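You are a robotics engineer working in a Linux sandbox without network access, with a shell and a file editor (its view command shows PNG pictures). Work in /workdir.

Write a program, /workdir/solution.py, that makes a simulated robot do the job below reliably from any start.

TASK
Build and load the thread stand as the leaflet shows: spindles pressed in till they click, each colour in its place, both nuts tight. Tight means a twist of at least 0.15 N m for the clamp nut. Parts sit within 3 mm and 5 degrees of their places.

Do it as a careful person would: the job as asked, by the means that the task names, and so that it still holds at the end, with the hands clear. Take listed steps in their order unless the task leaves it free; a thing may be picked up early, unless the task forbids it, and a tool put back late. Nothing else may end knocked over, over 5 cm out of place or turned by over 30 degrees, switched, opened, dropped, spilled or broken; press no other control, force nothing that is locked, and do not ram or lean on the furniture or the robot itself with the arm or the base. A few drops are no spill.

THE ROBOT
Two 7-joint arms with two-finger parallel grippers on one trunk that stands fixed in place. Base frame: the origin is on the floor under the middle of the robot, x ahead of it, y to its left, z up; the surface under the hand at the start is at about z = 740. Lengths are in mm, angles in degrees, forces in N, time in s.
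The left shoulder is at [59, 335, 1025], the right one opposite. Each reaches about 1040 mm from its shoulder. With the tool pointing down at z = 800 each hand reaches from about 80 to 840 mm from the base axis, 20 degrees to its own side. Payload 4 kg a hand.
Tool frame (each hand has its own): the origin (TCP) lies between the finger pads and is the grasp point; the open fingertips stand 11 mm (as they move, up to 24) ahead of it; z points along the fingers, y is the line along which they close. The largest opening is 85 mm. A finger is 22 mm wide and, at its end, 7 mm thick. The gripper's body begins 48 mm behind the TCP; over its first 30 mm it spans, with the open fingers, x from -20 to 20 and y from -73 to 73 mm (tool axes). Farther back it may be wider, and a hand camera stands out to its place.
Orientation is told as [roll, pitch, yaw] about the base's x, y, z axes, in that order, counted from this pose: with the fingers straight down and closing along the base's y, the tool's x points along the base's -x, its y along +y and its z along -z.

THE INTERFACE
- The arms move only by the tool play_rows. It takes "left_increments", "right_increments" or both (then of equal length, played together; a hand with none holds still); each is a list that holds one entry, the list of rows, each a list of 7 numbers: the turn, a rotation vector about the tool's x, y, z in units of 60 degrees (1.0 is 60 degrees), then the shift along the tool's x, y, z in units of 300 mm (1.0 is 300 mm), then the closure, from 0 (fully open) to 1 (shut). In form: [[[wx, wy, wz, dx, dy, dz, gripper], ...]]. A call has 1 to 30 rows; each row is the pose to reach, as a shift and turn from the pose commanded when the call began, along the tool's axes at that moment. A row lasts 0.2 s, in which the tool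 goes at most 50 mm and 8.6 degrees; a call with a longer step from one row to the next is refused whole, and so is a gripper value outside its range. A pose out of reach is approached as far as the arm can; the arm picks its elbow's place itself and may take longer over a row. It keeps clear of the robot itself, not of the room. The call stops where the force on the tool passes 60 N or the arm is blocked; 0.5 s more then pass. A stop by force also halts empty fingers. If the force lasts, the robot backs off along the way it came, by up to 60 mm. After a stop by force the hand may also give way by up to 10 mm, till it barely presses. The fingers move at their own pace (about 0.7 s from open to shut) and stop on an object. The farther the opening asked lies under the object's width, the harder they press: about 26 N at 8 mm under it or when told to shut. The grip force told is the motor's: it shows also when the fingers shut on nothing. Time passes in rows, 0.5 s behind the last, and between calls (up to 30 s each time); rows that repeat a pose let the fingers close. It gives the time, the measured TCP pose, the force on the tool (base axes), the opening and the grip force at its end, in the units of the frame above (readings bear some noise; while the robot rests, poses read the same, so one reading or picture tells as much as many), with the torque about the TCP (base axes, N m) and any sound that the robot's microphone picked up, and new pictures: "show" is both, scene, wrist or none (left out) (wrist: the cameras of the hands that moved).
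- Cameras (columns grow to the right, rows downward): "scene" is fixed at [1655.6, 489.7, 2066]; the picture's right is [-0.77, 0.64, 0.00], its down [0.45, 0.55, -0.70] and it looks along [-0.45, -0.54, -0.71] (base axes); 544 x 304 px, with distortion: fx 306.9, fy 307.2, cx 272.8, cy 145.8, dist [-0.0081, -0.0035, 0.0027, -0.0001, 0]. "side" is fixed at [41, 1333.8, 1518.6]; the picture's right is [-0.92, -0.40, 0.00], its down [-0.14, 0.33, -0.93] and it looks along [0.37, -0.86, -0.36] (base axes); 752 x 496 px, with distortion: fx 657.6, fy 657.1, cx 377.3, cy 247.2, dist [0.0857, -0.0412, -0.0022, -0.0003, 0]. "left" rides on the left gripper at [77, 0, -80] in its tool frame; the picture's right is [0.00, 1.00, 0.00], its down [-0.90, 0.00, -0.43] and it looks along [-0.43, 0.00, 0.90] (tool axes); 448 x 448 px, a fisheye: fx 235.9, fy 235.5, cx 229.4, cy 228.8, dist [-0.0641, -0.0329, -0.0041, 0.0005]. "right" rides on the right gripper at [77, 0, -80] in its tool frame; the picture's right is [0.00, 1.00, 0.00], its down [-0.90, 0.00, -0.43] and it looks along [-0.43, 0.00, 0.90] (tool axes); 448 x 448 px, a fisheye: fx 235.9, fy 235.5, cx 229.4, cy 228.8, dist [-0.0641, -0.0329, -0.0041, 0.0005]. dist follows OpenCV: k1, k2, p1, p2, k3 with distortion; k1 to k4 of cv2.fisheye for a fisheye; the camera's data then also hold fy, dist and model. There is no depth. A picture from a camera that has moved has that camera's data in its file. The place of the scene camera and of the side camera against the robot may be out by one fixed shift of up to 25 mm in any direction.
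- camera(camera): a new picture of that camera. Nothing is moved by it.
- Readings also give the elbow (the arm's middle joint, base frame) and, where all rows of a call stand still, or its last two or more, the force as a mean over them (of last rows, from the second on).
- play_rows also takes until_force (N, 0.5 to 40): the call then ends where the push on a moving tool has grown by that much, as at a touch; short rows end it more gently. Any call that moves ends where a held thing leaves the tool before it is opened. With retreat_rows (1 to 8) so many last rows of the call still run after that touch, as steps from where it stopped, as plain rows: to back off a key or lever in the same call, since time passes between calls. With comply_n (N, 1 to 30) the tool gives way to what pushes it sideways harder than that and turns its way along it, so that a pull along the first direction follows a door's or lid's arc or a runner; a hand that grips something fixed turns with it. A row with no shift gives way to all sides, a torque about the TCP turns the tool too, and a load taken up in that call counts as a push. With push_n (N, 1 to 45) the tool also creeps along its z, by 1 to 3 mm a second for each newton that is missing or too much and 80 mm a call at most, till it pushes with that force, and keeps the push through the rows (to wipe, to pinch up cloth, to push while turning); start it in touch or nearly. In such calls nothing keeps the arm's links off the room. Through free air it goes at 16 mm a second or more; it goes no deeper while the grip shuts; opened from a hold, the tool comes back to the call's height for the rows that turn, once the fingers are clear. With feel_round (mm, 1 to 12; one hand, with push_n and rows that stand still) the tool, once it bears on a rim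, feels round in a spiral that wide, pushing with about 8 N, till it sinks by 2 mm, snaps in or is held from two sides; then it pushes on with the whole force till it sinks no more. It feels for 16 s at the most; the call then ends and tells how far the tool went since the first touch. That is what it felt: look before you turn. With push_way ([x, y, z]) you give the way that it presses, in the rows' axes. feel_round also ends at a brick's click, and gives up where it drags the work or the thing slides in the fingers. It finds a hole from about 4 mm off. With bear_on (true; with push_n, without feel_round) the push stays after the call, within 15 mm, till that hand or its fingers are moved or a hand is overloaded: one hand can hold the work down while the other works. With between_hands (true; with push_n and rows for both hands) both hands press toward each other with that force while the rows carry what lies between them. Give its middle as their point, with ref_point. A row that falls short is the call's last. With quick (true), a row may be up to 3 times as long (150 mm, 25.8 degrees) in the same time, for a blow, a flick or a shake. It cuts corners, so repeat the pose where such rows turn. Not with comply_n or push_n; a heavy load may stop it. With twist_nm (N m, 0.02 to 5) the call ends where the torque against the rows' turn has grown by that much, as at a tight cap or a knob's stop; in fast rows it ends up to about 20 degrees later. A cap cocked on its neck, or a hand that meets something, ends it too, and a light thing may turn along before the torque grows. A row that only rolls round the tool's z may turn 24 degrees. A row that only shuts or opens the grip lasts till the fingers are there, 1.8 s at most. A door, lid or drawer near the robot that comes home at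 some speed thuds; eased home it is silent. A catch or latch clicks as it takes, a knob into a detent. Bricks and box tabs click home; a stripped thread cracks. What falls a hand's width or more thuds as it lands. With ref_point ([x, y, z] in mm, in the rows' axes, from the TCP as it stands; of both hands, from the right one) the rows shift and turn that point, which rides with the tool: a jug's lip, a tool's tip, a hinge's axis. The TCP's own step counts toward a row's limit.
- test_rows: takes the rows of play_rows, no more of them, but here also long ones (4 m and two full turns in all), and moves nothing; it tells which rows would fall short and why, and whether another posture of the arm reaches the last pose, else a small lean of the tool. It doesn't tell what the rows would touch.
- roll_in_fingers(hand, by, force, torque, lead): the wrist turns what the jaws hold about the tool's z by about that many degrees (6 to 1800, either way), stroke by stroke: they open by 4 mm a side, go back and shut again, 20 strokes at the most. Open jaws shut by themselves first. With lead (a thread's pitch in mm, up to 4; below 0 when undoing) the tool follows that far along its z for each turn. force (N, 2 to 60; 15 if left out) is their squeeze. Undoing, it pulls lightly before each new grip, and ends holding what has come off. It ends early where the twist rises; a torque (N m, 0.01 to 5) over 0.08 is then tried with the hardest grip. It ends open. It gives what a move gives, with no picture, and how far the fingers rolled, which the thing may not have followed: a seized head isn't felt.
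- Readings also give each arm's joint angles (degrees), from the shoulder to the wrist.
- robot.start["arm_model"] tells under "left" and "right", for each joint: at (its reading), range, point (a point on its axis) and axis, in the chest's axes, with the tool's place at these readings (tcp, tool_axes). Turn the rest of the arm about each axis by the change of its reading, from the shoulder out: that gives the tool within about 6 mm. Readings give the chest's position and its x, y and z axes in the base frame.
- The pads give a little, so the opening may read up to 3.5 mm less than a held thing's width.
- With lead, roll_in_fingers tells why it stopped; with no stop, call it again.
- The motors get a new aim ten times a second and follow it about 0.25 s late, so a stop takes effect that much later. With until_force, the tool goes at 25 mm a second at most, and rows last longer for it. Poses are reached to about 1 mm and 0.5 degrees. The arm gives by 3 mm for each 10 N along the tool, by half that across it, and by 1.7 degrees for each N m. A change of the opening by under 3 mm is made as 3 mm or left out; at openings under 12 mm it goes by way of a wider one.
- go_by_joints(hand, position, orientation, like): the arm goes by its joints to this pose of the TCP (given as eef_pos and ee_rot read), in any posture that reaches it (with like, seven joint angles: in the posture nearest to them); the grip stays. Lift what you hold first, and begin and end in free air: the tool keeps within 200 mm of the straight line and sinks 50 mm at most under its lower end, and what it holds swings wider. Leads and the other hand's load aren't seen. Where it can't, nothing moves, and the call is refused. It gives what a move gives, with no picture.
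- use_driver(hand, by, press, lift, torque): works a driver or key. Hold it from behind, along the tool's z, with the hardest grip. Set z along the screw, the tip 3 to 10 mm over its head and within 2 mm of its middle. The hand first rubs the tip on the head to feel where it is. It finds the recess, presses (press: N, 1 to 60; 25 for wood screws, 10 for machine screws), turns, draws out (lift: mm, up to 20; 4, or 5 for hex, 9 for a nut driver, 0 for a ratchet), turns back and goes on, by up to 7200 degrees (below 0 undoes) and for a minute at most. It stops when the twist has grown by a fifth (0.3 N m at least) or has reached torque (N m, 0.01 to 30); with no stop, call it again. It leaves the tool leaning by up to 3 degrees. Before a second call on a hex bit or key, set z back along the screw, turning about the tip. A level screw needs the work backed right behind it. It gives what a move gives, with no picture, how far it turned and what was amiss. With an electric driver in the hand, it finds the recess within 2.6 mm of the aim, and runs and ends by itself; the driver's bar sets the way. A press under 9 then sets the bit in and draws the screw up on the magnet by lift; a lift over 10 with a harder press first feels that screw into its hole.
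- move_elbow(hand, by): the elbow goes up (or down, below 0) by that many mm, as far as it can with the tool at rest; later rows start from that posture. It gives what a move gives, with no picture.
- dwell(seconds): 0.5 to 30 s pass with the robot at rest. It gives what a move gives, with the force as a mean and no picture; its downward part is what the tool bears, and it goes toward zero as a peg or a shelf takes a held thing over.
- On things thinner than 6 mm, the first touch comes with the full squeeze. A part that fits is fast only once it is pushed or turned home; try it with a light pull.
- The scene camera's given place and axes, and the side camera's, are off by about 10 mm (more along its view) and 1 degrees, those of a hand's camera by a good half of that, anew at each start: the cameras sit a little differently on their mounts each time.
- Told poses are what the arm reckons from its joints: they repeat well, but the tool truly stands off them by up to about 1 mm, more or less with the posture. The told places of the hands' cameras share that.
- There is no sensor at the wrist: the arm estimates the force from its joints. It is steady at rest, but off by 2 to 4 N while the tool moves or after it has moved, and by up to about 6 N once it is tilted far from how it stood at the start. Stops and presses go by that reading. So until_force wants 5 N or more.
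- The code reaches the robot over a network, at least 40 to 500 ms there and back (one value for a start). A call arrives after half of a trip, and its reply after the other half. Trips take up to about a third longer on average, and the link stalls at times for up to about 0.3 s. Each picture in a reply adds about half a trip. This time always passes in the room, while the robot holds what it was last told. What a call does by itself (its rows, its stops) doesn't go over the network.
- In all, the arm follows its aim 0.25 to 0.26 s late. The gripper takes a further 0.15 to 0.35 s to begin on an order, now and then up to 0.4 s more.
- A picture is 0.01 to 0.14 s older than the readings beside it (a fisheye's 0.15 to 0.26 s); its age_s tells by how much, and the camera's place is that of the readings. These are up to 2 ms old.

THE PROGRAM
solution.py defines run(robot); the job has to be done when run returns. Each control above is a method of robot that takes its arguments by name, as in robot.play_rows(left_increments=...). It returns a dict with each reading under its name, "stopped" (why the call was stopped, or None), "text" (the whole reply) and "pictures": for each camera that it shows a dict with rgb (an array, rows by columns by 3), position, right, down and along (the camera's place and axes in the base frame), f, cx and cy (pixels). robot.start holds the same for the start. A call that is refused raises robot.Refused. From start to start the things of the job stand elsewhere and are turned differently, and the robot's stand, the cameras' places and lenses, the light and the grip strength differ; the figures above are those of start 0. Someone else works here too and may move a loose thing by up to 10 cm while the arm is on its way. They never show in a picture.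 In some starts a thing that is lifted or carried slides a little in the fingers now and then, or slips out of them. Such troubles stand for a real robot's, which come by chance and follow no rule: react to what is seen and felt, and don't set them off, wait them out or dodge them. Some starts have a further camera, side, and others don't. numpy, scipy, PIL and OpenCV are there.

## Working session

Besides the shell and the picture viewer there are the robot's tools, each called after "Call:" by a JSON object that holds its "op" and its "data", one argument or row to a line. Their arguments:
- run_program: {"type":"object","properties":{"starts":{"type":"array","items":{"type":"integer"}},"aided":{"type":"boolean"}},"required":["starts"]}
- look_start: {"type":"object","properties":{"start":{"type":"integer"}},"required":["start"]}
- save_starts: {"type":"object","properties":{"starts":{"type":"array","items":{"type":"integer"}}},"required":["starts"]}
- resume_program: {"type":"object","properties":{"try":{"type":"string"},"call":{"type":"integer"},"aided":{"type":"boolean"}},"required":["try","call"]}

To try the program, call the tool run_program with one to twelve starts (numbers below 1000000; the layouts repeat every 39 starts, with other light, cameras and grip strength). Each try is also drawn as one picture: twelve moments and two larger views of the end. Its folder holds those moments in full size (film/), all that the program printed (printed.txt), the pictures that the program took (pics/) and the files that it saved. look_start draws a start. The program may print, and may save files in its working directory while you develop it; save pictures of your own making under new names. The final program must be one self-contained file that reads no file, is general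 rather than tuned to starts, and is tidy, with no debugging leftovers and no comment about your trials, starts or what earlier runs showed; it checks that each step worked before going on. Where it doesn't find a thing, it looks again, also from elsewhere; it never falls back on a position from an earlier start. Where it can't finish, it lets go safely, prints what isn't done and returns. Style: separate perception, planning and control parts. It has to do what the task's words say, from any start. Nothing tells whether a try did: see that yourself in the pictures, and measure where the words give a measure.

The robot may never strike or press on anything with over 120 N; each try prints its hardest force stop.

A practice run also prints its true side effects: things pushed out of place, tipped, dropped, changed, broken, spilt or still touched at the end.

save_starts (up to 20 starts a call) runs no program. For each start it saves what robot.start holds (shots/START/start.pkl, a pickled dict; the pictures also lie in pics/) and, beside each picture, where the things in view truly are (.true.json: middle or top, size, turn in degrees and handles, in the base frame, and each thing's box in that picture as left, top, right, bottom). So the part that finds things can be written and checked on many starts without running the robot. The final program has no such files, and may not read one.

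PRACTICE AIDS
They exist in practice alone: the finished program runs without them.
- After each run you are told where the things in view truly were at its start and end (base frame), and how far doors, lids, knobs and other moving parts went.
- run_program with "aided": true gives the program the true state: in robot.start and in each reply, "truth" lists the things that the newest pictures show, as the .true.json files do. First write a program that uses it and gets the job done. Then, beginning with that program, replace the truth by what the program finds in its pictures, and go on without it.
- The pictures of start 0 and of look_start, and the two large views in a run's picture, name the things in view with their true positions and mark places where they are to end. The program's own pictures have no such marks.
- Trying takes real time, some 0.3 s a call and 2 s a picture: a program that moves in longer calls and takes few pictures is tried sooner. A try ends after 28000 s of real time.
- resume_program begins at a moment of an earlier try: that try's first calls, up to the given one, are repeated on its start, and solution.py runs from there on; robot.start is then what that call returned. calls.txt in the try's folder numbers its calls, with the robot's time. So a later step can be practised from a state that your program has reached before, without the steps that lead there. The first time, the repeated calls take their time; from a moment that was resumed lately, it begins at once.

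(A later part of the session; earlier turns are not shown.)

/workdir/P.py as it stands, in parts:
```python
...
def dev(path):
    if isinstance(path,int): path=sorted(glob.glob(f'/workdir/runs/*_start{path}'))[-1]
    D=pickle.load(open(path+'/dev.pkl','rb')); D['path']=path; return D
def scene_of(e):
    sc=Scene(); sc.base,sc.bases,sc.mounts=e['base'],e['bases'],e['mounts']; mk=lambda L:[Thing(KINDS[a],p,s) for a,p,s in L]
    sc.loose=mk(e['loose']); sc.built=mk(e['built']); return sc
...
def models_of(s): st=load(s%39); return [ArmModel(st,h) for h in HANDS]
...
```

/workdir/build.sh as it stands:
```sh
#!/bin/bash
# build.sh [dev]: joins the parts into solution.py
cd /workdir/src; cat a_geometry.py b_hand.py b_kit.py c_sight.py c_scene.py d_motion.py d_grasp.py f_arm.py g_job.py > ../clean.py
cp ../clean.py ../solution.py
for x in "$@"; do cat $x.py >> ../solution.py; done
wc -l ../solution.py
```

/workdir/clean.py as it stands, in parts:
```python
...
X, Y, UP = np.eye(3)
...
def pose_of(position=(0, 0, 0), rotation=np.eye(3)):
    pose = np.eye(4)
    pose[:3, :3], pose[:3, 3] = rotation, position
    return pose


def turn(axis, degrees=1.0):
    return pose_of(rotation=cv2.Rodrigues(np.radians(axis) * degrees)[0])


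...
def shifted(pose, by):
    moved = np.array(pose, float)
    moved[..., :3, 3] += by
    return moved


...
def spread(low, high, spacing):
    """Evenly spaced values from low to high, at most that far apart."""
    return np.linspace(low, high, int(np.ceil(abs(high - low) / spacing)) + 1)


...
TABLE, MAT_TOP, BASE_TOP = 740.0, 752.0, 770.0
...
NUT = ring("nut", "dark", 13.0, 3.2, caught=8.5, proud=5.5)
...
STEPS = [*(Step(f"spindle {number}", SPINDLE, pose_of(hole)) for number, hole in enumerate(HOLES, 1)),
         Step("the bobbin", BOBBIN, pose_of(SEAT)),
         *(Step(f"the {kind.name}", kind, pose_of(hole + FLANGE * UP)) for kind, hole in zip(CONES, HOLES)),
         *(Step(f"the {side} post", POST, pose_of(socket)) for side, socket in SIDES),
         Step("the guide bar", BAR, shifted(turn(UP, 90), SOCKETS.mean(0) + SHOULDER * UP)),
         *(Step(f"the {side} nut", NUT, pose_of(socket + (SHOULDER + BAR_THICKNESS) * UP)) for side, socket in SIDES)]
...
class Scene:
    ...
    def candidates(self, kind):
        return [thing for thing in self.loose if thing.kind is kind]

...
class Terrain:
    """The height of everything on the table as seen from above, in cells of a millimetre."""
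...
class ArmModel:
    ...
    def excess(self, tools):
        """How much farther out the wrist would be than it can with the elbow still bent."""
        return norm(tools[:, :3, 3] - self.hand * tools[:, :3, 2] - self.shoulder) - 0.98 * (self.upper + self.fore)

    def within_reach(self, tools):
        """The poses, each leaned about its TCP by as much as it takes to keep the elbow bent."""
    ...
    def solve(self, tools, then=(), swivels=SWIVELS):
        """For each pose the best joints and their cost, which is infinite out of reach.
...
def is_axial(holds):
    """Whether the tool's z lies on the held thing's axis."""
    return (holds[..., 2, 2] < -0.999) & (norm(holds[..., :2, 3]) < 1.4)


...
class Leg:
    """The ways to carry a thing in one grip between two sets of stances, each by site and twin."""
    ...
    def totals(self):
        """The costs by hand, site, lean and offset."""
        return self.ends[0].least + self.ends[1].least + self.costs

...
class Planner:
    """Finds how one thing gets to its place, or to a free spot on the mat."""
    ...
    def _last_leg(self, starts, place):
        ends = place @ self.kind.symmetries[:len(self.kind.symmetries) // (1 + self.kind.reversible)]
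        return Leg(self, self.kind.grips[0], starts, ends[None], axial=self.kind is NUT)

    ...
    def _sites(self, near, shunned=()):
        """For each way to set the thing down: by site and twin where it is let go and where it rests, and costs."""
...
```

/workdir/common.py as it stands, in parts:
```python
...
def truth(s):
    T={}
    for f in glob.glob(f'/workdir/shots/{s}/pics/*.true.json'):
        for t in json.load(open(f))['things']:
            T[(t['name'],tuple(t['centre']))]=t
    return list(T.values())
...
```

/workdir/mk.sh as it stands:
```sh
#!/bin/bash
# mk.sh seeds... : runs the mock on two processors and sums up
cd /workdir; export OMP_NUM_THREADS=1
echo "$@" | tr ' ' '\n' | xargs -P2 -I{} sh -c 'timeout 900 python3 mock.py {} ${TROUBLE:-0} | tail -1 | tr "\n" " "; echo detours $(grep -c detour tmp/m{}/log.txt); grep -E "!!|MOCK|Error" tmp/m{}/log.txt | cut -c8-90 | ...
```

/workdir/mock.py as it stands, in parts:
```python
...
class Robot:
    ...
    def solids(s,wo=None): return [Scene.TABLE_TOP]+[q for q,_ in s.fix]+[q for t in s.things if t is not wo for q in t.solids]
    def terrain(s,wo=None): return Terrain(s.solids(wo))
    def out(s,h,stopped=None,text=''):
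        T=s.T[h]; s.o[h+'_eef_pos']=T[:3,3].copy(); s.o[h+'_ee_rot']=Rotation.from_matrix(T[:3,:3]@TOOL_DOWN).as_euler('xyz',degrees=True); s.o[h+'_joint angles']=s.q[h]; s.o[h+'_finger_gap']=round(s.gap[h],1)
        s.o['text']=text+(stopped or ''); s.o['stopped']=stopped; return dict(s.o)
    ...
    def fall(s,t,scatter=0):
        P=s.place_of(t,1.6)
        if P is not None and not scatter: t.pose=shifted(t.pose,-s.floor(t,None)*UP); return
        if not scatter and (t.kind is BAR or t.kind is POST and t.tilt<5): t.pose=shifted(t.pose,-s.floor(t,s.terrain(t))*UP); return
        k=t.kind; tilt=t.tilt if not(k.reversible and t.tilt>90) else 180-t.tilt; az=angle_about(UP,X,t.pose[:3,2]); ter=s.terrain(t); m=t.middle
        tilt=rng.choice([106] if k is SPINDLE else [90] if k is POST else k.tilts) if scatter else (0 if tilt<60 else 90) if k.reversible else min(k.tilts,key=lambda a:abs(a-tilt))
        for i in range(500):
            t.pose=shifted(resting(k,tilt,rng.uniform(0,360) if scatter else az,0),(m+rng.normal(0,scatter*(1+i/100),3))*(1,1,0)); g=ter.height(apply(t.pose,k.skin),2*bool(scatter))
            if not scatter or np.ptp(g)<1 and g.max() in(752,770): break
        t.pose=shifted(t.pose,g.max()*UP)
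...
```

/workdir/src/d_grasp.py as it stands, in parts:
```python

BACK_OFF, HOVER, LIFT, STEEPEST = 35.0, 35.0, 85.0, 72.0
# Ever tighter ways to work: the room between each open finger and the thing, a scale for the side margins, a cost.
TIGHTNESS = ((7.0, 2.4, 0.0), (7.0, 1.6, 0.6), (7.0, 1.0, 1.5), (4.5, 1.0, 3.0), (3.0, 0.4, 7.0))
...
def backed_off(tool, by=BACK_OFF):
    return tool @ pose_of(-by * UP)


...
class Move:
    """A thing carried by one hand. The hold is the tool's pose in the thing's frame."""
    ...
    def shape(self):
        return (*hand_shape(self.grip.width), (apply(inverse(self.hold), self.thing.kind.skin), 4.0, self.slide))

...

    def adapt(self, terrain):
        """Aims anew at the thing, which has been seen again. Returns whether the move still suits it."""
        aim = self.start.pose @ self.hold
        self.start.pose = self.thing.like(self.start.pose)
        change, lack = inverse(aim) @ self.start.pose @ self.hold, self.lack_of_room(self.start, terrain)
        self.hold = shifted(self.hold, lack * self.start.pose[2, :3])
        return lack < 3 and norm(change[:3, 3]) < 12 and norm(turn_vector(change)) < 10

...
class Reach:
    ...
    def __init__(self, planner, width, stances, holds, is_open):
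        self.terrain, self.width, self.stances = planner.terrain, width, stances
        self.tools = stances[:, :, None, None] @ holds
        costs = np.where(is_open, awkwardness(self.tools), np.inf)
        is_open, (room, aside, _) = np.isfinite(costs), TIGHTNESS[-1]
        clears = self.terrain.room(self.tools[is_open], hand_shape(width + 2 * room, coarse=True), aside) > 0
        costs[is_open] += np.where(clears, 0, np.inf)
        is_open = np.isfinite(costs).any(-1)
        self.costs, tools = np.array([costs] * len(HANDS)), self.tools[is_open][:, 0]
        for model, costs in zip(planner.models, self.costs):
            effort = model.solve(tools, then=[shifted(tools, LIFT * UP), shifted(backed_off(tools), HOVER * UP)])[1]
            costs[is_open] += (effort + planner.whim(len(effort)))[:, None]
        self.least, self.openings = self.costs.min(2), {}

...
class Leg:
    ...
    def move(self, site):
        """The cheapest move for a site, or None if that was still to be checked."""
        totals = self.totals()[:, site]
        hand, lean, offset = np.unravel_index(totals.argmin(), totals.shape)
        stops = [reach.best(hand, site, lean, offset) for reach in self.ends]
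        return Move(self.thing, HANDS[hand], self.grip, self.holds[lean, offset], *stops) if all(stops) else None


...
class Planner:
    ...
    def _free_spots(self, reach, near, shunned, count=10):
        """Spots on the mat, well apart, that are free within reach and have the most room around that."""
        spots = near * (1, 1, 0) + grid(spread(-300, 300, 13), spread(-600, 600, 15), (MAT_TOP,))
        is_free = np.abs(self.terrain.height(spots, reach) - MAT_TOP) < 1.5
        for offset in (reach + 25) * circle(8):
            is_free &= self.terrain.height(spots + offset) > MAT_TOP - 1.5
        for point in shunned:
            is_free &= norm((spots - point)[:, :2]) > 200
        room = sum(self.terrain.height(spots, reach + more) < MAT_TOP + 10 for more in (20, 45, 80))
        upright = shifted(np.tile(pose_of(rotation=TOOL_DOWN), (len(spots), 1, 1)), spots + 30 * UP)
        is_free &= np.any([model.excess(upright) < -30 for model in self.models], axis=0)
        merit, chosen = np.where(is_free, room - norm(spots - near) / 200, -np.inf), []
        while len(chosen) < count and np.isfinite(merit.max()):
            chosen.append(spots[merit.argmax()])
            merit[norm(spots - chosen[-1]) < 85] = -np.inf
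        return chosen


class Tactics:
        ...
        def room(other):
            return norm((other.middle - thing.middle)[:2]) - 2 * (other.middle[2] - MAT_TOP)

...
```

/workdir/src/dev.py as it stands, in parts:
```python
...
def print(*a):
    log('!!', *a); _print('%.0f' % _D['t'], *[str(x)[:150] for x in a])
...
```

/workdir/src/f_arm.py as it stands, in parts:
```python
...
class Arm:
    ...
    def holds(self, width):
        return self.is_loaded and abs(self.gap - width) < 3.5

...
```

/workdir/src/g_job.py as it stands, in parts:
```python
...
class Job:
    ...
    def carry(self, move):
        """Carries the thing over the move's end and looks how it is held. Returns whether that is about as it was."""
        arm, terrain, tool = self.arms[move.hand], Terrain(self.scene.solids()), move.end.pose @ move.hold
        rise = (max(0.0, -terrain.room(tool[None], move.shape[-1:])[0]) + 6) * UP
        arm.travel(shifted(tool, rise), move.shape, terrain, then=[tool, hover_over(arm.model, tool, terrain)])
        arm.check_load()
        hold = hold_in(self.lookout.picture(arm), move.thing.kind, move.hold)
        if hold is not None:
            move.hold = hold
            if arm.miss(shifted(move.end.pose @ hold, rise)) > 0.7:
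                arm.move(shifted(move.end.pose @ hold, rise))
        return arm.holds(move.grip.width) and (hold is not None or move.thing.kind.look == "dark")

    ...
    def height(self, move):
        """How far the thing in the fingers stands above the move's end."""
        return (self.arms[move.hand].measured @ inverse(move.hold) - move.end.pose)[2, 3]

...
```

```bash
cd /workdir && for s in 4 23 29; do grep -E "PLAN" tmp/m$s/log.txt | grep -vE "cone|bobbin" | sed 's/\.0\b//g; s/PLAN //; s/ hold.* w / w /; s/ real.*//' | cut -c8-150 | head -22; echo; done
```

```text
indle 1: spindle right direct cost 6.8 from [716,-69,764] tilt 106 tool 36 70 w 12.9 26.9 26.9 1.5s
spindle 2: spindle right detour to [466,-245,764] tilt 39 cost 10.3 from [734,-306,764] tilt 106 tool 6 61 w 12.9 26.9 26.9 2.8s
spindle 2: spindle right direct cost 0.9 from [460,-235,777] tilt 39 tool 9 30 w 12.9 26.9 26.9 1.4s
spindle 3: spindle right detour to [466,-242,764] tilt 39 cost 8.1 from [649,-382,764] tilt 106 tool 6 61 w 12.9 26.9 26.9 3.9s
spindle 3: spindle right direct cost 0.9 from [460,-232,777] tilt 39 tool 9 30 w 12.9 26.9 26.9 0.9s
spindle 4: spindle right detour to [459,-160,764] tilt 39 cost 7 from [570,-388,758] tilt 90 tool 0 51 w 12.9 26.9 26.9 4.6s
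indle 4: spindle right direct cost 0.9 from [456,-148,777] tilt 39 tool 9 30 w 12.9 26.9 26.9 0.9s
spindle 5: spindle right detour to [470,-157,770] tilt 106 cost 14.5 from [708,-143,764] tilt 106 tool 10 4 w 34 48 48 4.4s
indle 5: spindle right direct cost 6 from [456,-145,764] tilt 106 tool 46 60 w 12.9 26.9 26.9 0.4s
spindle 6: post right detour to [549,-345,753] tilt 0 cost 0.8 from [670,-195,836] tilt 0 tool 0 0 w 14 28 28 4.5s
spindle 6: spindle right detour to [459,-349,764] tilt 39 cost 9.2 from [718,-235,764] tilt 106 tool 6 61 w 12.9 26.9 26.9 1.4s
spindle 6: spindle right direct cost 0.9 from [456,-337,777] tilt 39 tool 29 10 w 12.9 26.9 26.9 0.5s
the left post: post right direct cost 1.7 from [549,-345,836] tilt 0 tool 30 30 w 14 28 28 0.4s
the right post: post right direct cost 0.4 from [670,-275,836] tilt 0 tool 0 0 w 14 28 28 0.2s
the guide bar: guide bar right direct cost 1 from [452,35,766] tilt 0 tool 10 10 w 22 36 36 0.4s
the left nut: nut right detour to [458,-17,753] tilt 0 cost 8.9 from [764,-346,758] tilt 0 tool 10 10 w 26 40 40 1.6s
the left nut: nut left direct cost 2.5 from [458,-17,758] tilt 0 tool 0 0 w 26 40 40 0.3s
the right nut: nut right direct cost 2.9 from [441,-284,758] tilt 0 tool 0 0 w 26 40 40 0.2s

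indle 1: spindle right direct cost 7.9 from [589,-525,764] tilt 105 tool 45 60 w 12.9 26.9 26.9 1.5s
spindle 2: spindle right detour to [580,55,764] tilt 39 cost 7.4 from [512,-523,764] tilt 106 tool 16 51 w 12.9 26.9 26.9 1.9s
spindle 2: spindle right direct cost 0.9 from [574,65,777] tilt 39 tool 9 30 w 12.9 26.9 26.9 1.2s
spindle 3: spindle right direct cost 5.7 from [491,-473,764] tilt 105 tool 35 70 w 12.9 26.9 26.9 0.8s
spindle 4: spindle right detour to [504,-445,764] tilt 39 cost 8.8 from [772,-509,764] tilt 104 tool 17 51 w 12.9 26.9 26.9 1.4s
spindle 4: spindle right direct cost 0.9 from [507,-433,777] tilt 39 tool 9 30 w 12.9 26.9 26.9 0.7s
spindle 5: spindle right detour to [504,-442,764] tilt 39 cost 6.9 from [438,-372,758] tilt 86 tool 6 41 w 12.9 26.9 26.9 2.5s
spindle 5: spindle right direct cost 0.9 from [506,-430,777] tilt 39 tool 9 30 w 12.9 26.9 26.9 0.5s
spindle 6: post right detour to [624,-495,753] tilt 0 cost 1 from [720,-345,836] tilt 0 tool 10 10 w 14 28 28 3.6s
spindle 6: post right detour to [586,-500,753] tilt 0 cost 1 from [720,-425,836] tilt 0 tool 10 10 w 14 28 28 3.5s
spindle 6: spindle right detour to [501,-437,764] tilt 39 cost 9.5 from [774,-351,763] tilt 105 tool 5 71 w 12.9 26.9 26.9 1.0s
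spindle 6: spindle right direct cost 0.9 from [506,-427,777] tilt 39 tool 9 30 w 12.9 26.9 26.9 0.3s
the left post: post right direct cost 1.1 from [586,-500,836] tilt 0 tool 10 10 w 14 28 28 0.6s
the right post: post right direct cost 0.4 from [624,-495,836] tilt 0 tool 0 0 w 14 28 28 0.2s
the guide bar: guide bar right direct cost 1 from [502,-115,766] tilt 0 tool 0 0 w 22 36 36 0.4s
the left nut: nut right detour to [509,-371,766] tilt 90 cost 21.7 from [514,-380,758] tilt 0 tool 60 30 w 26 40 40 4.5s
e left nut: nut right detour to [502,-377,766] tilt 90 cost 16.5 from [508,-377,765] tilt 90 tool 0 0 w 26 40 40 4.9s
the left nut: nut right detour to [502,-377,766] tilt 90 cost 16.5 from [508,-377,765] tilt 90 tool 0 0 w 26 40 40 4.8s
the left nut: nut right detour to [502,-377,766] tilt 90 cost 16.5 from [508,-377,765] tilt 90 tool 0 0 w 26 40 40 5.4s
the left nut: nut right detour to [502,-377,766] tilt 90 cost 16.5 from [508,-377,765] tilt 90 tool 0 0 w 26 40 40 4.5s
the left nut: nut right detour to [502,-377,766] tilt 90 cost 16.5 from [508,-377,765] tilt 90 tool 0 0 w 26 40 40 4.7s
the left nut: nut right detour to [502,-377,766] tilt 90 cost 16.5 from [508,-377,765] tilt 90 tool 0 0 w 26 40 40 5.4s

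spindle 1: spindle right direct cost 7 from [399,-261,764] tilt 106 tool 36 70 w 12.9 26.9 26.9 1.4s
spindle 2: spindle right direct cost 7.3 from [495,-180,771] tilt 84 tool 17 70 w 12.9 26.9 26.9 1.1s
spindle 3: spindle right detour to [458,-254,764] tilt 39 cost 10.4 from [761,-189,764] tilt 106 tool 4 71 w 12.9 26.9 26.9 2.6s
indle 3: spindle right direct cost 0.9 from [460,-242,777] tilt 39 tool 9 30 w 12.9 26.9 26.9 0.8s
spindle 4: spindle right detour to [459,-245,764] tilt 39 cost 8 from [517,-330,764] tilt 106 tool 16 51 w 12.9 26.9 26.9 1.5s
spindle 4: spindle right direct cost 0.9 from [456,-233,777] tilt 39 tool 9 30 w 12.9 26.9 26.9 0.6s
spindle 5: spindle right detour to [462,-240,764] tilt 39 cost 10.2 from [758,-124,764] tilt 106 tool 11 61 w 12.9 26.9 26.9 3.1s
spindle 5: spindle right direct cost 0.9 from [456,-230,777] tilt 39 tool 9 30 w 12.9 26.9 26.9 0.5s
spindle 6: post right detour to [472,-145,753] tilt 0 cost 0.8 from [670,-145,836] tilt 0 tool 0 0 w 14 28 28 3.6s
spindle 6: spindle right detour to [448,-226,770] tilt 106 cost 20.8 from [708,-180,764] tilt 106 tool 19 16 w 4 18 18 3.1s
spindle 6: spindle right direct cost 6 from [456,-242,764] tilt 106 tool 46 60 w 12.9 26.9 26.9 0.2s
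the left post: post left direct cost 0.4 from [472,-145,836] tilt 0 tool 0 0 w 14 28 28 0.5s
the right post: post right direct cost 0.9 from [670,-225,836] tilt 0 tool 0 0 w 14 28 28 0.2s
the guide bar: guide bar right direct cost 1 from [452,85,766] tilt 0 tool 10 10 w 22 36 36 0.4s
the left nut: nut left direct cost 2.5 from [433,-182,758] tilt 0 tool 0 0 w 26 40 40 0.5s
the right nut: nut right direct cost 2.7 from [423,-109,758] tilt 0 tool 0 0 w 26 40 40 0.2s
```

```bash
cd /workdir && python3 - <<'EOF'
def sub(path, old, new, count=1):
    s=open(path).read(); assert old in s, (path, old[:60]); open(path,'w').write(s.replace(old,new,count))
p='src/d_grasp.py'
sub(p,'BACK_OFF, HOVER, LIFT, STEEPEST = 35.0, 35.0, 85.0, 72.0\n','BACK_OFF, HOVER, STEEPEST = 35.0, 35.0, 72.0\n')
sub(p,'''            effort = model.solve(tools, then=[shifted(tools, LIFT * UP), shifted(backed_off(tools), HOVER * UP)])[1]
''','''            lifted = shifted(tools, (2 * planner.kind.caught + Move.slide + 6) * UP)
            effort = model.solve(tools, then=[lifted, model.within_reach(shifted(backed_off(tools), HOVER * UP))])[1]
''')
sub(p,'''        room = sum(self.terrain.height(spots, reach + more) < MAT_TOP + 10 for more in (20, 45, 80))
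''','''        room = -sum(np.sqrt(np.abs(self.terrain.height(spots, reach + more) - MAT_TOP)) for more in (20, 45, 80)) / 8
''')
EOF
./build.sh dev; ORACLE=1 ./mk.sh 23 34; ORACLE=1 TROUBLE=1 N=12 ./mk.sh 1 2
```

```text
2155 ../solution.py
34 time 1071 real 104 placed 18 of 18 detours 5
      2 MOCK go_by_joints
23 time 991 real 191 placed 16 of 18 detours 21
      1 MOCK go_by_joints
      1 !!  spindle 6: the right arm finds no way there
      1 MOCK go_by_joints
      1 !! Stopped: no way has been found to fit the left nut. Not done: the left nut, the 
2 time 769 real 86 placed 4 of 18 detours 4
      1 MOCK moved spindle [ 932. -448.  764.] 106
      1 MOCK moved yellow cone [1189.  472.  760.] 94
      1 MOCK moved purple cone [ 573. -231.  799.] 180
      7 MOCK hand hits
      1 MOCK carried thing hits
      1 MOCK hand hits
      1 MOCK moved spindle [  33. -167.  752.] 106
      1 !!  spindle 5: it is not where it was seen
      1 MOCK moved nut [161. -95. 746.] 0
      1 MOCK moved red cone [422. 173. 772.] 94
      1 !! Stopped: spindle 5 is not to be found. Not done: spindle 5, spindle 6, the bobbi
1 time 1135 real 116 placed 3 of 18 detours 4
      1 MOCK moved spindle [ 116. -308.  752.] 106
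      1 !!  spindle 1: the fingers did not get hold of it
      1 MOCK moved spindle [ 882. -610.  752.] 106
      1 MOCK moved blue cone [573. 282. 772.] 94
      1 !!  spindle 2: it is not where it was seen
      1 MOCK go_by_joints
      1 MOCK moved red cone [223. 183. 774.] 180
      3 MOCK go_by_joints
      1 MOCK dropped [ 526. -408.  778.] 106
      1 !!  spindle 4: the right hand did not get there: the held thing left th
      1 MOCK go_by_joints
      1 MOCK moved white cone [601. 399. 772.] 94
```

```bash
cd /workdir && export OMP_NUM_THREADS=1 && sed -i 's/g.max() in(752,770)/round(g.max()) in(752,770)/' mock.py && cat > t32.py <<'EOF'
from P import *
for n in range(39):
    C=np.array([t for t in truth(n) if 'bar' in t['name']][0]['centre'])+[153,0,4]; C[2]=770; M=models_of(n); out=[]
    for st in STEPS[-2:]:
        tools=np.array([pose_of(C)@st.place@pose_of((0,0,18))@turn(UP,a)@turn(Y,180) for a in range(0,360,10)])
        out.append([(round(float(m.excess(tools).min())),*[round(float(m.solve(tools,then=[shifted(tools,l*UP)])[1].min()),1) for l in (0,30,51)]) for m in M])
    if min(min(o[0][3],o[1][3]) for o in out)<9 and max(min(o[0][3],o[1][3]) for o in out)<1.2: continue
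    print(n,C[:2],out)
print(M[0].upper,M[0].fore,M[0].hand)
EOF
python3 t32.py; grep -B6 "finds no way" tmp/m23/log.txt | cut -c1-200
```

```text
23 [ 655. -115.] [[(-11, 0.9, 1.7, 2.5), (4, 2.3, inf, inf)], [(136, inf, inf, inf), (-78, 0.2, 0.2, 0.2)]]
420.8059647866224 314.36808044074706 309.5001453957655
 385.0 PLAN spindle 6: spindle right detour to [504.0,-439.0,764.0] tilt 39 cost 13.2 from [774.0,-351.0,763.0] tilt 105 tool 11 71 hold [20.3,0.0,17.3] w 12.9 26.9 26.9 2.0s real 57
 389.0     > play r 16  [777.9,-342.3,852.1] [9.0,6.0,160.0] F [0.0,0.0,0.0] gap 85.0 
 390.0     > play r 1  [777.9,-342.3,852.1] [9.0,6.0,160.0] F [0.0,0.0,0.0] gap 26.9 
 391.2     > play r 2  [777.9,-342.3,817.1] [10.0,5.0,160.0] F [0.0,0.0,0.0] gap 26.9 
 393.8     > play r 9 {'until_force': 10.0} [778.8,-349.0,782.8] [10.0,5.0,160.0] F [0.0,0.0,0.0] gap 26.9 
 394.8     > play r 1  [778.8,-349.0,782.8] [10.0,5.0,160.0] F [0.0,0.0,0.0] gap 12.9 
 394.8 !! Setback with spindle 6: the right arm finds no way there
```

```bash
cd /workdir && export OMP_NUM_THREADS=1 && grep -A8 "finds no way" tmp/m23/log.txt | cut -c1-170; cat > t33.py <<'EOF'
from P import *
D=dev('/workdir/tmp/m23'); e=[e for e in D['events'] if e['name']=='plan' and 'nut' in e['step']][0]; sc=scene_of(e); M=models_of(23)
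th=sc.candidates(NUT)[0]; place=sc.base@STEPS[-2].place; pl=Planner(th,Terrain(sc.solids(th)),M,[0,0])
leg=pl._last_leg(pl.starts,place); print(leg.ends[1].least.min((1,2,3)),leg.ends[0].least.min((1,2,3)))
for ends,rests,costs in pl._sites(place[:3,3]): print(rests[::18,0,:3,3].round().tolist()); break
leg=pl._last_leg(rests,place); print(leg.totals().min((2,3))[:,::18]); print(Leg(pl,NUT.grips[0],pl.starts,ends).totals().min((2,3))[:,::18])
EOF
python3 t33.py
```

```text
 394.8 !! Setback with spindle 6: the right arm finds no way there
 394.8 PLAN DROP OFF spindle right detour to [520.0,-454.0,770.0] tilt 106 cost 0.9 from [774.0,-351.0,763.0] tilt 105 tool 4 4 hold [20.3,0.0,17.3] w 12.9 26.9 26.9 0.5s
 401.6     > play r 30  [567.6,-416.2,862.8] [-1.0,1.0,-86.0] F [0.0,0.0,0.0] gap 12.9 
 404.2     > play r 9  [508.7,-434.9,845.0] [0.0,4.0,-60.0] F [0.0,0.0,0.0] gap 12.9 
 408.2     > play r 17 {'until_force': 10.0} [508.7,-434.9,784.0] [0.0,4.0,-60.0] F [0.0,0.0,0.0] gap 12.9 ['the force on the tool changed']
 409.2     > play r 1  [508.7,-434.9,784.0] [0.0,4.0,-60.0] F [0.0,0.0,0.0] gap 26.9 
 410.8     > play r 4  [509.9,-437.0,853.9] [0.0,4.0,-60.0] F [0.0,0.0,0.0] gap 26.9 
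 411.8     > play r 1  [509.9,-437.0,853.9] [0.0,4.0,-60.0] F [0.0,0.0,0.0] gap 85.0 
 411.8 PLAN spindle 6: spindle right detour to [501.0,-437.0,764.0] tilt 39 cost 7.1 from [511.0,-439.0,764.0] tilt 106 tool 26 41 hold [-20.2,0.0,25.1] w 12.9 26.9 26.9 
[inf inf] [inf 0.2]
[[649.0, 133.0, 752.0], [559.0, 133.0, 752.0], [649.0, 223.0, 752.0], [559.0, 223.0, 752.0], [495.0, 73.0, 752.0], [495.0, -92.0, 752.0], [725.0, 178.0, 752.0], [508.0, -377.0, 752.0], [725.0, 268.0, 752.0], [495.0, -182.0, 752.0]]
[[inf inf inf inf inf inf inf inf inf inf]
 [inf inf inf inf inf inf inf inf inf inf]]
[[ inf  inf  inf  inf  inf  inf  inf  inf  inf  inf]
 [3.83 2.04 4.93 3.83 2.   2.   5.45 2.02  inf 2.02]]
```

```bash
cd /workdir && export OMP_NUM_THREADS=1 && cat >> t33.py <<'EOF'
R=leg.ends[1]; i=np.flatnonzero(np.isfinite(leg.costs[0]).any(1)&is_axial(leg.holds[:,0])); print(i,leg.holds[i[0],:,:3,3]); T=R.tools[0,:,i[0],0]; m=M[0]
print(m.excess(T).min(),[m.solve(T,then=t)[1].min() for t in ([],[shifted(T,51*UP)],[m.within_reach(shifted(T,51*UP))],[m.within_reach(shifted(T,70*UP))])], m.excess(m.within_reach(shifted(T,70*UP))).max())
EOF
python3 t33.py | tail -8
```

```text
[inf inf] [inf 0.2]
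[[649.0, 133.0, 752.0], [559.0, 133.0, 752.0], [649.0, 223.0, 752.0], [559.0, 223.0, 752.0], [495.0, 73.0, 752.0], [495.0, -92.0, 752.0], [725.0, 178.0, 752.0], [508.0, -377.0, 752.0], [725.0, 268.0, 752.0], [495.0, -182.0, 752.0]]
[[inf inf inf inf inf inf inf inf inf inf]
 [inf inf inf inf inf inf inf inf inf inf]]
[[ inf  inf  inf  inf  inf  inf  inf  inf  inf  inf]
 [3.83 2.04 4.93 3.83 2.   2.   5.45 2.02  inf 2.02]]Traceback (most recent call last):
  File "/workdir/t33.py", line 7, in <module>
    R=leg.ends[1]; i=np.flatnonzero(np.isfinite(leg.costs[0]).any(1)&is_axial(leg.holds[:,0])); print(i,leg.holds[i[0],:,:3,3]); T=R.tools[0,:,i[0],0]; m=M[0]
                                    ~~~~~~~~~~~~~~~~~~~~~~~~~~~~~~~~^~~~~~~~~~~~~~~~~~~~~~~~~
ValueError: operands could not be broadcast together with shapes (1,6) (31,) 
```

```bash
cd /workdir && export OMP_NUM_THREADS=1 && sed -i 's/np.isfinite(leg.costs\[0\]).any(1)&is_axial/is_axial/' t33.py && python3 t33.py | tail -8
```

```text
 [3.83 2.04 4.93 3.83 2.   2.   5.45 2.02  inf 2.02]]
[15] [[-0.    0.   25.97]
 [-0.    0.   27.97]
 [18.    0.    9.97]
 [18.    0.    7.97]
 [18.    0.    5.97]
 [18.    0.    3.97]]
-8.725742902078423 [np.float64(1.0510044894171486), np.float64(inf), np.float64(1.816108976662551), np.float64(1.81637405472718)] 0.005304842460191139
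```

```bash
cd /workdir && python3 - <<'EOF'
def sub(path, old, new, count=1):
    s=open(path).read(); assert old in s, (path, old[:60]); open(path,'w').write(s.replace(old,new,count))
p='src/d_grasp.py'
sub(p,'''(2 * planner.kind.caught + Move.slide + 6) * UP)''','''(2 * planner.kind.caught + 12) * UP)''')
sub(p,'''    def adapt(self''','''    def rise(self, model, terrain):
        """How far above its end the carrying stops: with the room for sliding, as far as the arm reaches."""
        tool = self.end.pose @ self.hold
        full = max(0.0, -terrain.room(tool[None], self.shape[-1:])[0]) + 6
        rises = np.outer(spread(full, max(full - self.slide + 2, 6), 7), UP)
        return rises[np.isfinite(model.solve(np.array([shifted(tool, rise) for rise in rises]))[1]).argmax()]

    def adapt(self''')
sub('src/g_job.py','''        rise = (max(0.0, -terrain.room(tool[None], move.shape[-1:])[0]) + 6) * UP
''','''        rise = move.rise(arm.model, terrain)
''')
EOF
./build.sh dev; ORACLE=1 ./mk.sh 23 37; ORACLE=1 TROUBLE=1 N=30 ./mk.sh 1 2 | grep -v go_by
```

```text
2162 ../solution.py
37 time 981 real 74 placed 18 of 18 detours 3
23 time 1214 real 97 placed 18 of 18 detours 8
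      1 MOCK go_by_joints
      1 !!  spindle 6: the right arm finds no way there
      1 MOCK go_by_joints
2 time 1437 real 130 placed 17 of 18 detours 9
      1 MOCK moved spindle [ 461. -427.  764.] 106
      1 MOCK moved yellow cone [572. 301. 786.] 180
      1 MOCK moved nut [ 399. -181.  765.] 90
      1 MOCK moved spindle [ 432. -304.  764.] 106
      1 !!  spindle 6: it is not where it was seen
      1 MOCK dropped [ 442. -274.  764.] 106
      1 !!  spindle 6: the right hand did not get there: the held thing left th
      1 MOCK moved spindle [ 418. -243.  764.] 106
      1 !!  spindle 6: it is not where it was seen
      1 MOCK moved spindle [ 439. -264.  764.] 106
      1 !!  spindle 6: the fingers did not get hold of it
      1 MOCK dropped [ 519. -223.  764.] 106
      1 !!  spindle 6: the left hand did not get there: the held thing left the
      1 MOCK moved purple cone [491. 316. 786.] 180
      1 MOCK dropped [573. 129. 786.] 0
      1 !!  the green cone: the right hand did not get there: the held thing le
      1 MOCK dropped [607. -38. 804.] 0
      1 !!  the green cone: the right hand did not get there: the held thing le
      1 MOCK moved purple cone [444. 338. 786.] 180
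      1 !!  the purple cone: it is not where it was seen
      1 MOCK dropped [ 592. -104.  804.] 0
      1 !!  the purple cone: the left hand did not get there: the held thing le
      1 MOCK dropped [446. -76. 758.] 0
      1 !!  the right nut: the right hand did not get there: the held thing lef
      1 MOCK moved nut [448. -15. 758.] 0
      1 !!  the right nut: it is not where it was seen
      1 MOCK moved nut [439. -28. 765.] 90
      1 MOCK hand hits
1 time 1560 real 154 placed 18 of 18 detours 13
      1 MOCK moved spindle [ 426. -442.  764.] 106
      1 !!  spindle 1: the fingers did not get hold of it
      1 MOCK moved spindle [ 758. -304.  764.] 106
      1 !!  spindle 3: it is not where it was seen
      1 MOCK moved spindle [ 441. -457.  764.] 106
      1 MOCK moved spindle [596. 108. 764.] 106
      1 !!  spindle 3: it is not where it was seen
      1 MOCK moved yellow cone [388. 116. 786.] 0
      1 MOCK dropped [544. -66. 782.] 106
      1 !!  spindle 3: the right hand did not get there: the held thing left th
      1 MOCK moved nut [ 419. -310.  758.] 0
      1 !!  spindle 4: it is not where it was seen
      1 MOCK dropped [ 395. -349.  764.] 106
      1 !!  spindle 4: the right hand did not get there: the held thing left th
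      1 MOCK moved spindle [ 371. -434.  764.] 106
      1 !!  spindle 5: the fingers did not get hold of it
      1 MOCK moved nut [ 416. -299.  758.] 0
      1 MOCK dropped [ 627. -434.  764.] 106
      1 !!  spindle 6: the right hand did not get there: the held thing left th
      1 MOCK moved bobbin [634. 131. 762.] 90
      1 !!  the bobbin: it is not where it was seen
      1 MOCK moved nut [ 371. -254.  758.] 0
      1 MOCK dropped [427. 115. 758.] 0
      1 !!  the bobbin: the left hand did not get there: the held thing left th
      1 MOCK dropped [446. -94. 762.] 90
      1 !!  the bobbin: the right hand did not get there: the held thing left t
      1 MOCK dropped [ 441. -197.  758.] 0
      1 !!  the bobbin: the right hand did not get there: the held thing left t
      1 MOCK moved bobbin [ 428. -193.  762.] 90
```

```bash
cd /workdir && ls && wc -l src/*.py && cat build.sh mk.sh lg.sh && tail -40 tmp/m2/log.txt | cut -c1-220
```

```text
P.py
ba.py
build.sh
cal0.pkl
cal12.pkl
cal12b.pkl
clean.py
common.py
lg.sh
mk.sh
mock.py
mock0.py
off.pkl
old
pics
runs
shots
show.py
solution.py
src
start0
t1.py
t10.py
t11.py
t12.py
t13.py
t14.py
t15.py
t16.py
t17.py
t18.py
t19.py
t2.py
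t20.py
t21.py
t22.py
t23.py
t24.py
t25.py
t26.py
t27.py
t28.py
t29.py
t3.py
t30.py
t31.py
t32.py
t33.py
t4.py
t5.py
t6.py
t7.py
t8.py
t9.py
tmp
v
   215 src/a_geometry.py
    51 src/b_hand.py
   169 src/b_kit.py
   104 src/c_scene.py
   502 src/c_sight.py
   315 src/d_grasp.py
   237 src/d_motion.py
    95 src/dev.py
   128 src/f_arm.py
   346 src/g_job.py
  2162 total
#!/bin/bash
# build.sh [dev]: joins the parts into solution.py
cd /workdir/src; cat a_geometry.py b_hand.py b_kit.py c_sight.py c_scene.py d_motion.py d_grasp.py f_arm.py g_job.py > ../clean.py
cp ../clean.py ../solution.py
for x in "$@"; do cat $x.py >> ../solution.py; done
wc -l ../solution.py
#!/bin/bash
# mk.sh seeds... : runs the mock on two processors and sums up
cd /workdir; export OMP_NUM_THREADS=1
echo "$@" | tr ' ' '\n' | xargs -P2 -I{} sh -c 'timeout 900 python3 mock.py {} ${TROUBLE:-0} | tail -1 | tr "\n" " "; echo detours $(grep -c detour tmp/m{}/log.txt); grep -E "!!|MOCK|Error" tmp/m{}/log.txt | cut -c8-90 | sed "s/Setback with//; s/hits.*/hits/" | uniq -c | head -${N:-6}'
#!/bin/bash
# lg.sh start from to [width] [run]: the log between two times, shortened
d=$(ls -d /workdir/runs/${5:-*}_start$1 | tail -1)
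awk -v a=$2 -v b=$3 '$1>=a && $1<=b' $d/log.txt | sed "s/; the commanded.*//; s/stopped in row/row/; s/(right hand)//; s/(left hand)//; s/the force on the tool changed by as much as was asked/TOUCH/; s/{'until_force'/{uf/; s/ real [0-9]*//; s/\.0\b//g; s/the [a-z]* tool went since the first touch/went/; s/'//g; s/  */ /g; s/> play //; s/hardest press of base, trunk or arm so far/hp/; s/it sank and bears again, or is held from two sides/SANK/" | cut -c1-${4:-170}
1203.0     > play r 2  [445.4,-88.0,813.0] [0.0,-0.0,-110.0] F [0.0,0.0,0.0] gap 40.0 
1205.6     > play r 9 {'until_force': 10.0} [445.4,-88.0,778.0] [0.0,-0.0,-110.0] F [0.0,0.0,0.0] gap 40.0 
1206.6     > play r 1  [445.4,-88.0,778.0] [0.0,-0.0,-110.0] F [0.0,0.0,0.0] gap 26.0 
1206.6 MOCK dropped [446. -76. 758.] 0
1208.2     > play r 30  [458.7,-96.8,816.8] [1.0,-3.0,-121.0] F [0.0,0.0,0.0] gap 0 ['the held thing left the tool']
1208.2 !! Setback with the right nut: the right hand did not get there: the held thing left the tool
1209.2     > play r 1  [458.7,-96.8,816.8] [1.0,-3.0,-121.0] F [0.0,0.0,0.0] gap 40.0 
1210.8     > play r 4  [459.2,-94.8,886.8] [1.0,-3.0,-121.0] F [0.0,0.0,0.0] gap 40.0 
1211.8     > play r 1  [459.2,-94.8,886.8] [1.0,-3.0,-121.0] F [0.0,0.0,0.0] gap 85.0 
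1215.4     > play r 14  [409.0,-151.2,930.4] [14.0,-14.0,-47.0] F [0.0,0.0,0.0] gap 85.0 
1218.8     > play r 13  [491.5,-79.9,937.0] [-5.0,-19.0,-104.0] F [0.0,0.0,0.0] gap 85.0 
1221.2     > play r 8  [469.7,-249.2,899.7] [-17.0,10.0,-121.0] F [0.0,0.0,0.0] gap 85.0 
1221.2 PLAN the right nut: nut right direct cost 2.0 from [446.0,-76.0,758.0] tilt 0 tool 0 0 hold [-0.0,0.0,26.0] w 26.0 40.0 40.0 0.2s real 129
1221.2 MOCK moved nut [448. -15. 758.] 0
1223.6     > play r 8  [445.8,-75.7,848.0] [0.0,0.0,-110.0] F [0.0,0.0,0.0] gap 85.0 
1223.6 !! Setback with the right nut: it is not where it was seen
1227.0     > play r 13  [396.1,-130.2,930.4] [14.0,-14.0,-47.0] F [0.0,0.0,0.0] gap 85.0 
1229.8     > play r 10  [498.3,-61.9,934.5] [-10.0,-17.0,-89.0] F [0.0,0.0,0.0] gap 85.0 
1232.6     > play r 10  [474.9,-235.1,894.5] [-14.0,14.0,-107.0] F [0.0,0.0,0.0] gap 85.0 
1232.6 PLAN the right nut: nut right direct cost 3.0 from [448.0,-15.0,758.0] tilt 0 tool 0 0 hold [-0.0,0.0,26.0] w 26.0 40.0 40.0 0.2s real 131
1235.6     > play r 11  [447.5,-15.3,848.0] [0.0,0.0,-80.0] F [0.0,0.0,0.0] gap 85.0 
1236.6     > play r 1  [447.5,-15.3,848.0] [0.0,0.0,-80.0] F [0.0,0.0,0.0] gap 40.0 
1237.8     > play r 2  [447.5,-15.3,813.0] [0.0,0.0,-80.0] F [0.0,0.0,0.0] gap 40.0 
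1237.8 MOCK moved nut [439. -28. 765.] 90
1240.4     > play r 9 {'until_force': 10.0} [447.5,-15.3,778.0] [0.0,0.0,-80.0] F [0.0,0.0,0.0] gap 40.0 
1241.4     > play r 1  [447.5,-15.3,778.0] [0.0,0.0,-80.0] F [0.0,0.0,0.0] gap 26.0 
1246.4     > play r 21  [605.0,-193.0,985.0] [-0.0,-0.0,-30.0] F [0.0,0.0,0.0] gap 26.0 
1249.6     > play r 13 {'until_force': 10.0} [605.0,-193.0,940.0] [-0.0,-0.0,-30.0] F [0.0,0.0,0.0] gap 26.0 ['the force on the tool changed']
1249.6 height -0.0
1249.6 height -0.0
1309.6     > roll r 0 {'by': 1800, 'lead': 0.8, 'torque': 0.25} [605.0,-193.0,937.8] [-0.0,-0.0,-30.0] F [0.0,0.0,0.0] gap 38 ['fingers rolled: 1000']
1369.6     > roll r 0 {'by': 1800, 'lead': 0.8, 'torque': 0.25} [605.0,-193.0,935.5] [-0.0,-0.0,-30.0] F [0.0,0.0,0.0] gap 38 ['fingers rolled: 1000']
1429.6     > roll r 0 {'by': 1800, 'lead': 0.8, 'torque': 0.25} [605.0,-193.0,935.2] [-0.0,-0.0,-30.0] F [0.0,0.0,0.0] gap 38 ['fingers rolled: 170', 'the twist at the wrist rose']
1429.6 height -4.8
1429.6 MOCK hand hits -1.4
1430.6     > play r 1  [605.0,-193.0,935.2] [-0.0,-0.0,-30.0] F [0.0,0.0,0.0] gap 40.0 
1432.2     > play r 4  [605.0,-193.0,1005.2] [-0.0,-0.0,-30.0] F [0.0,0.0,0.0] gap 40.0 
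1433.2     > play r 1  [605.0,-193.0,1005.2] [-0.0,-0.0,-30.0] F [0.0,0.0,0.0] gap 85.0 
1436.6     > play r 13  [330.0,-480.0,1100.0] [0.0,0.0,-90.0] F [0.0,0.0,0.0] gap 85.0 
1436.6 END real 133
```

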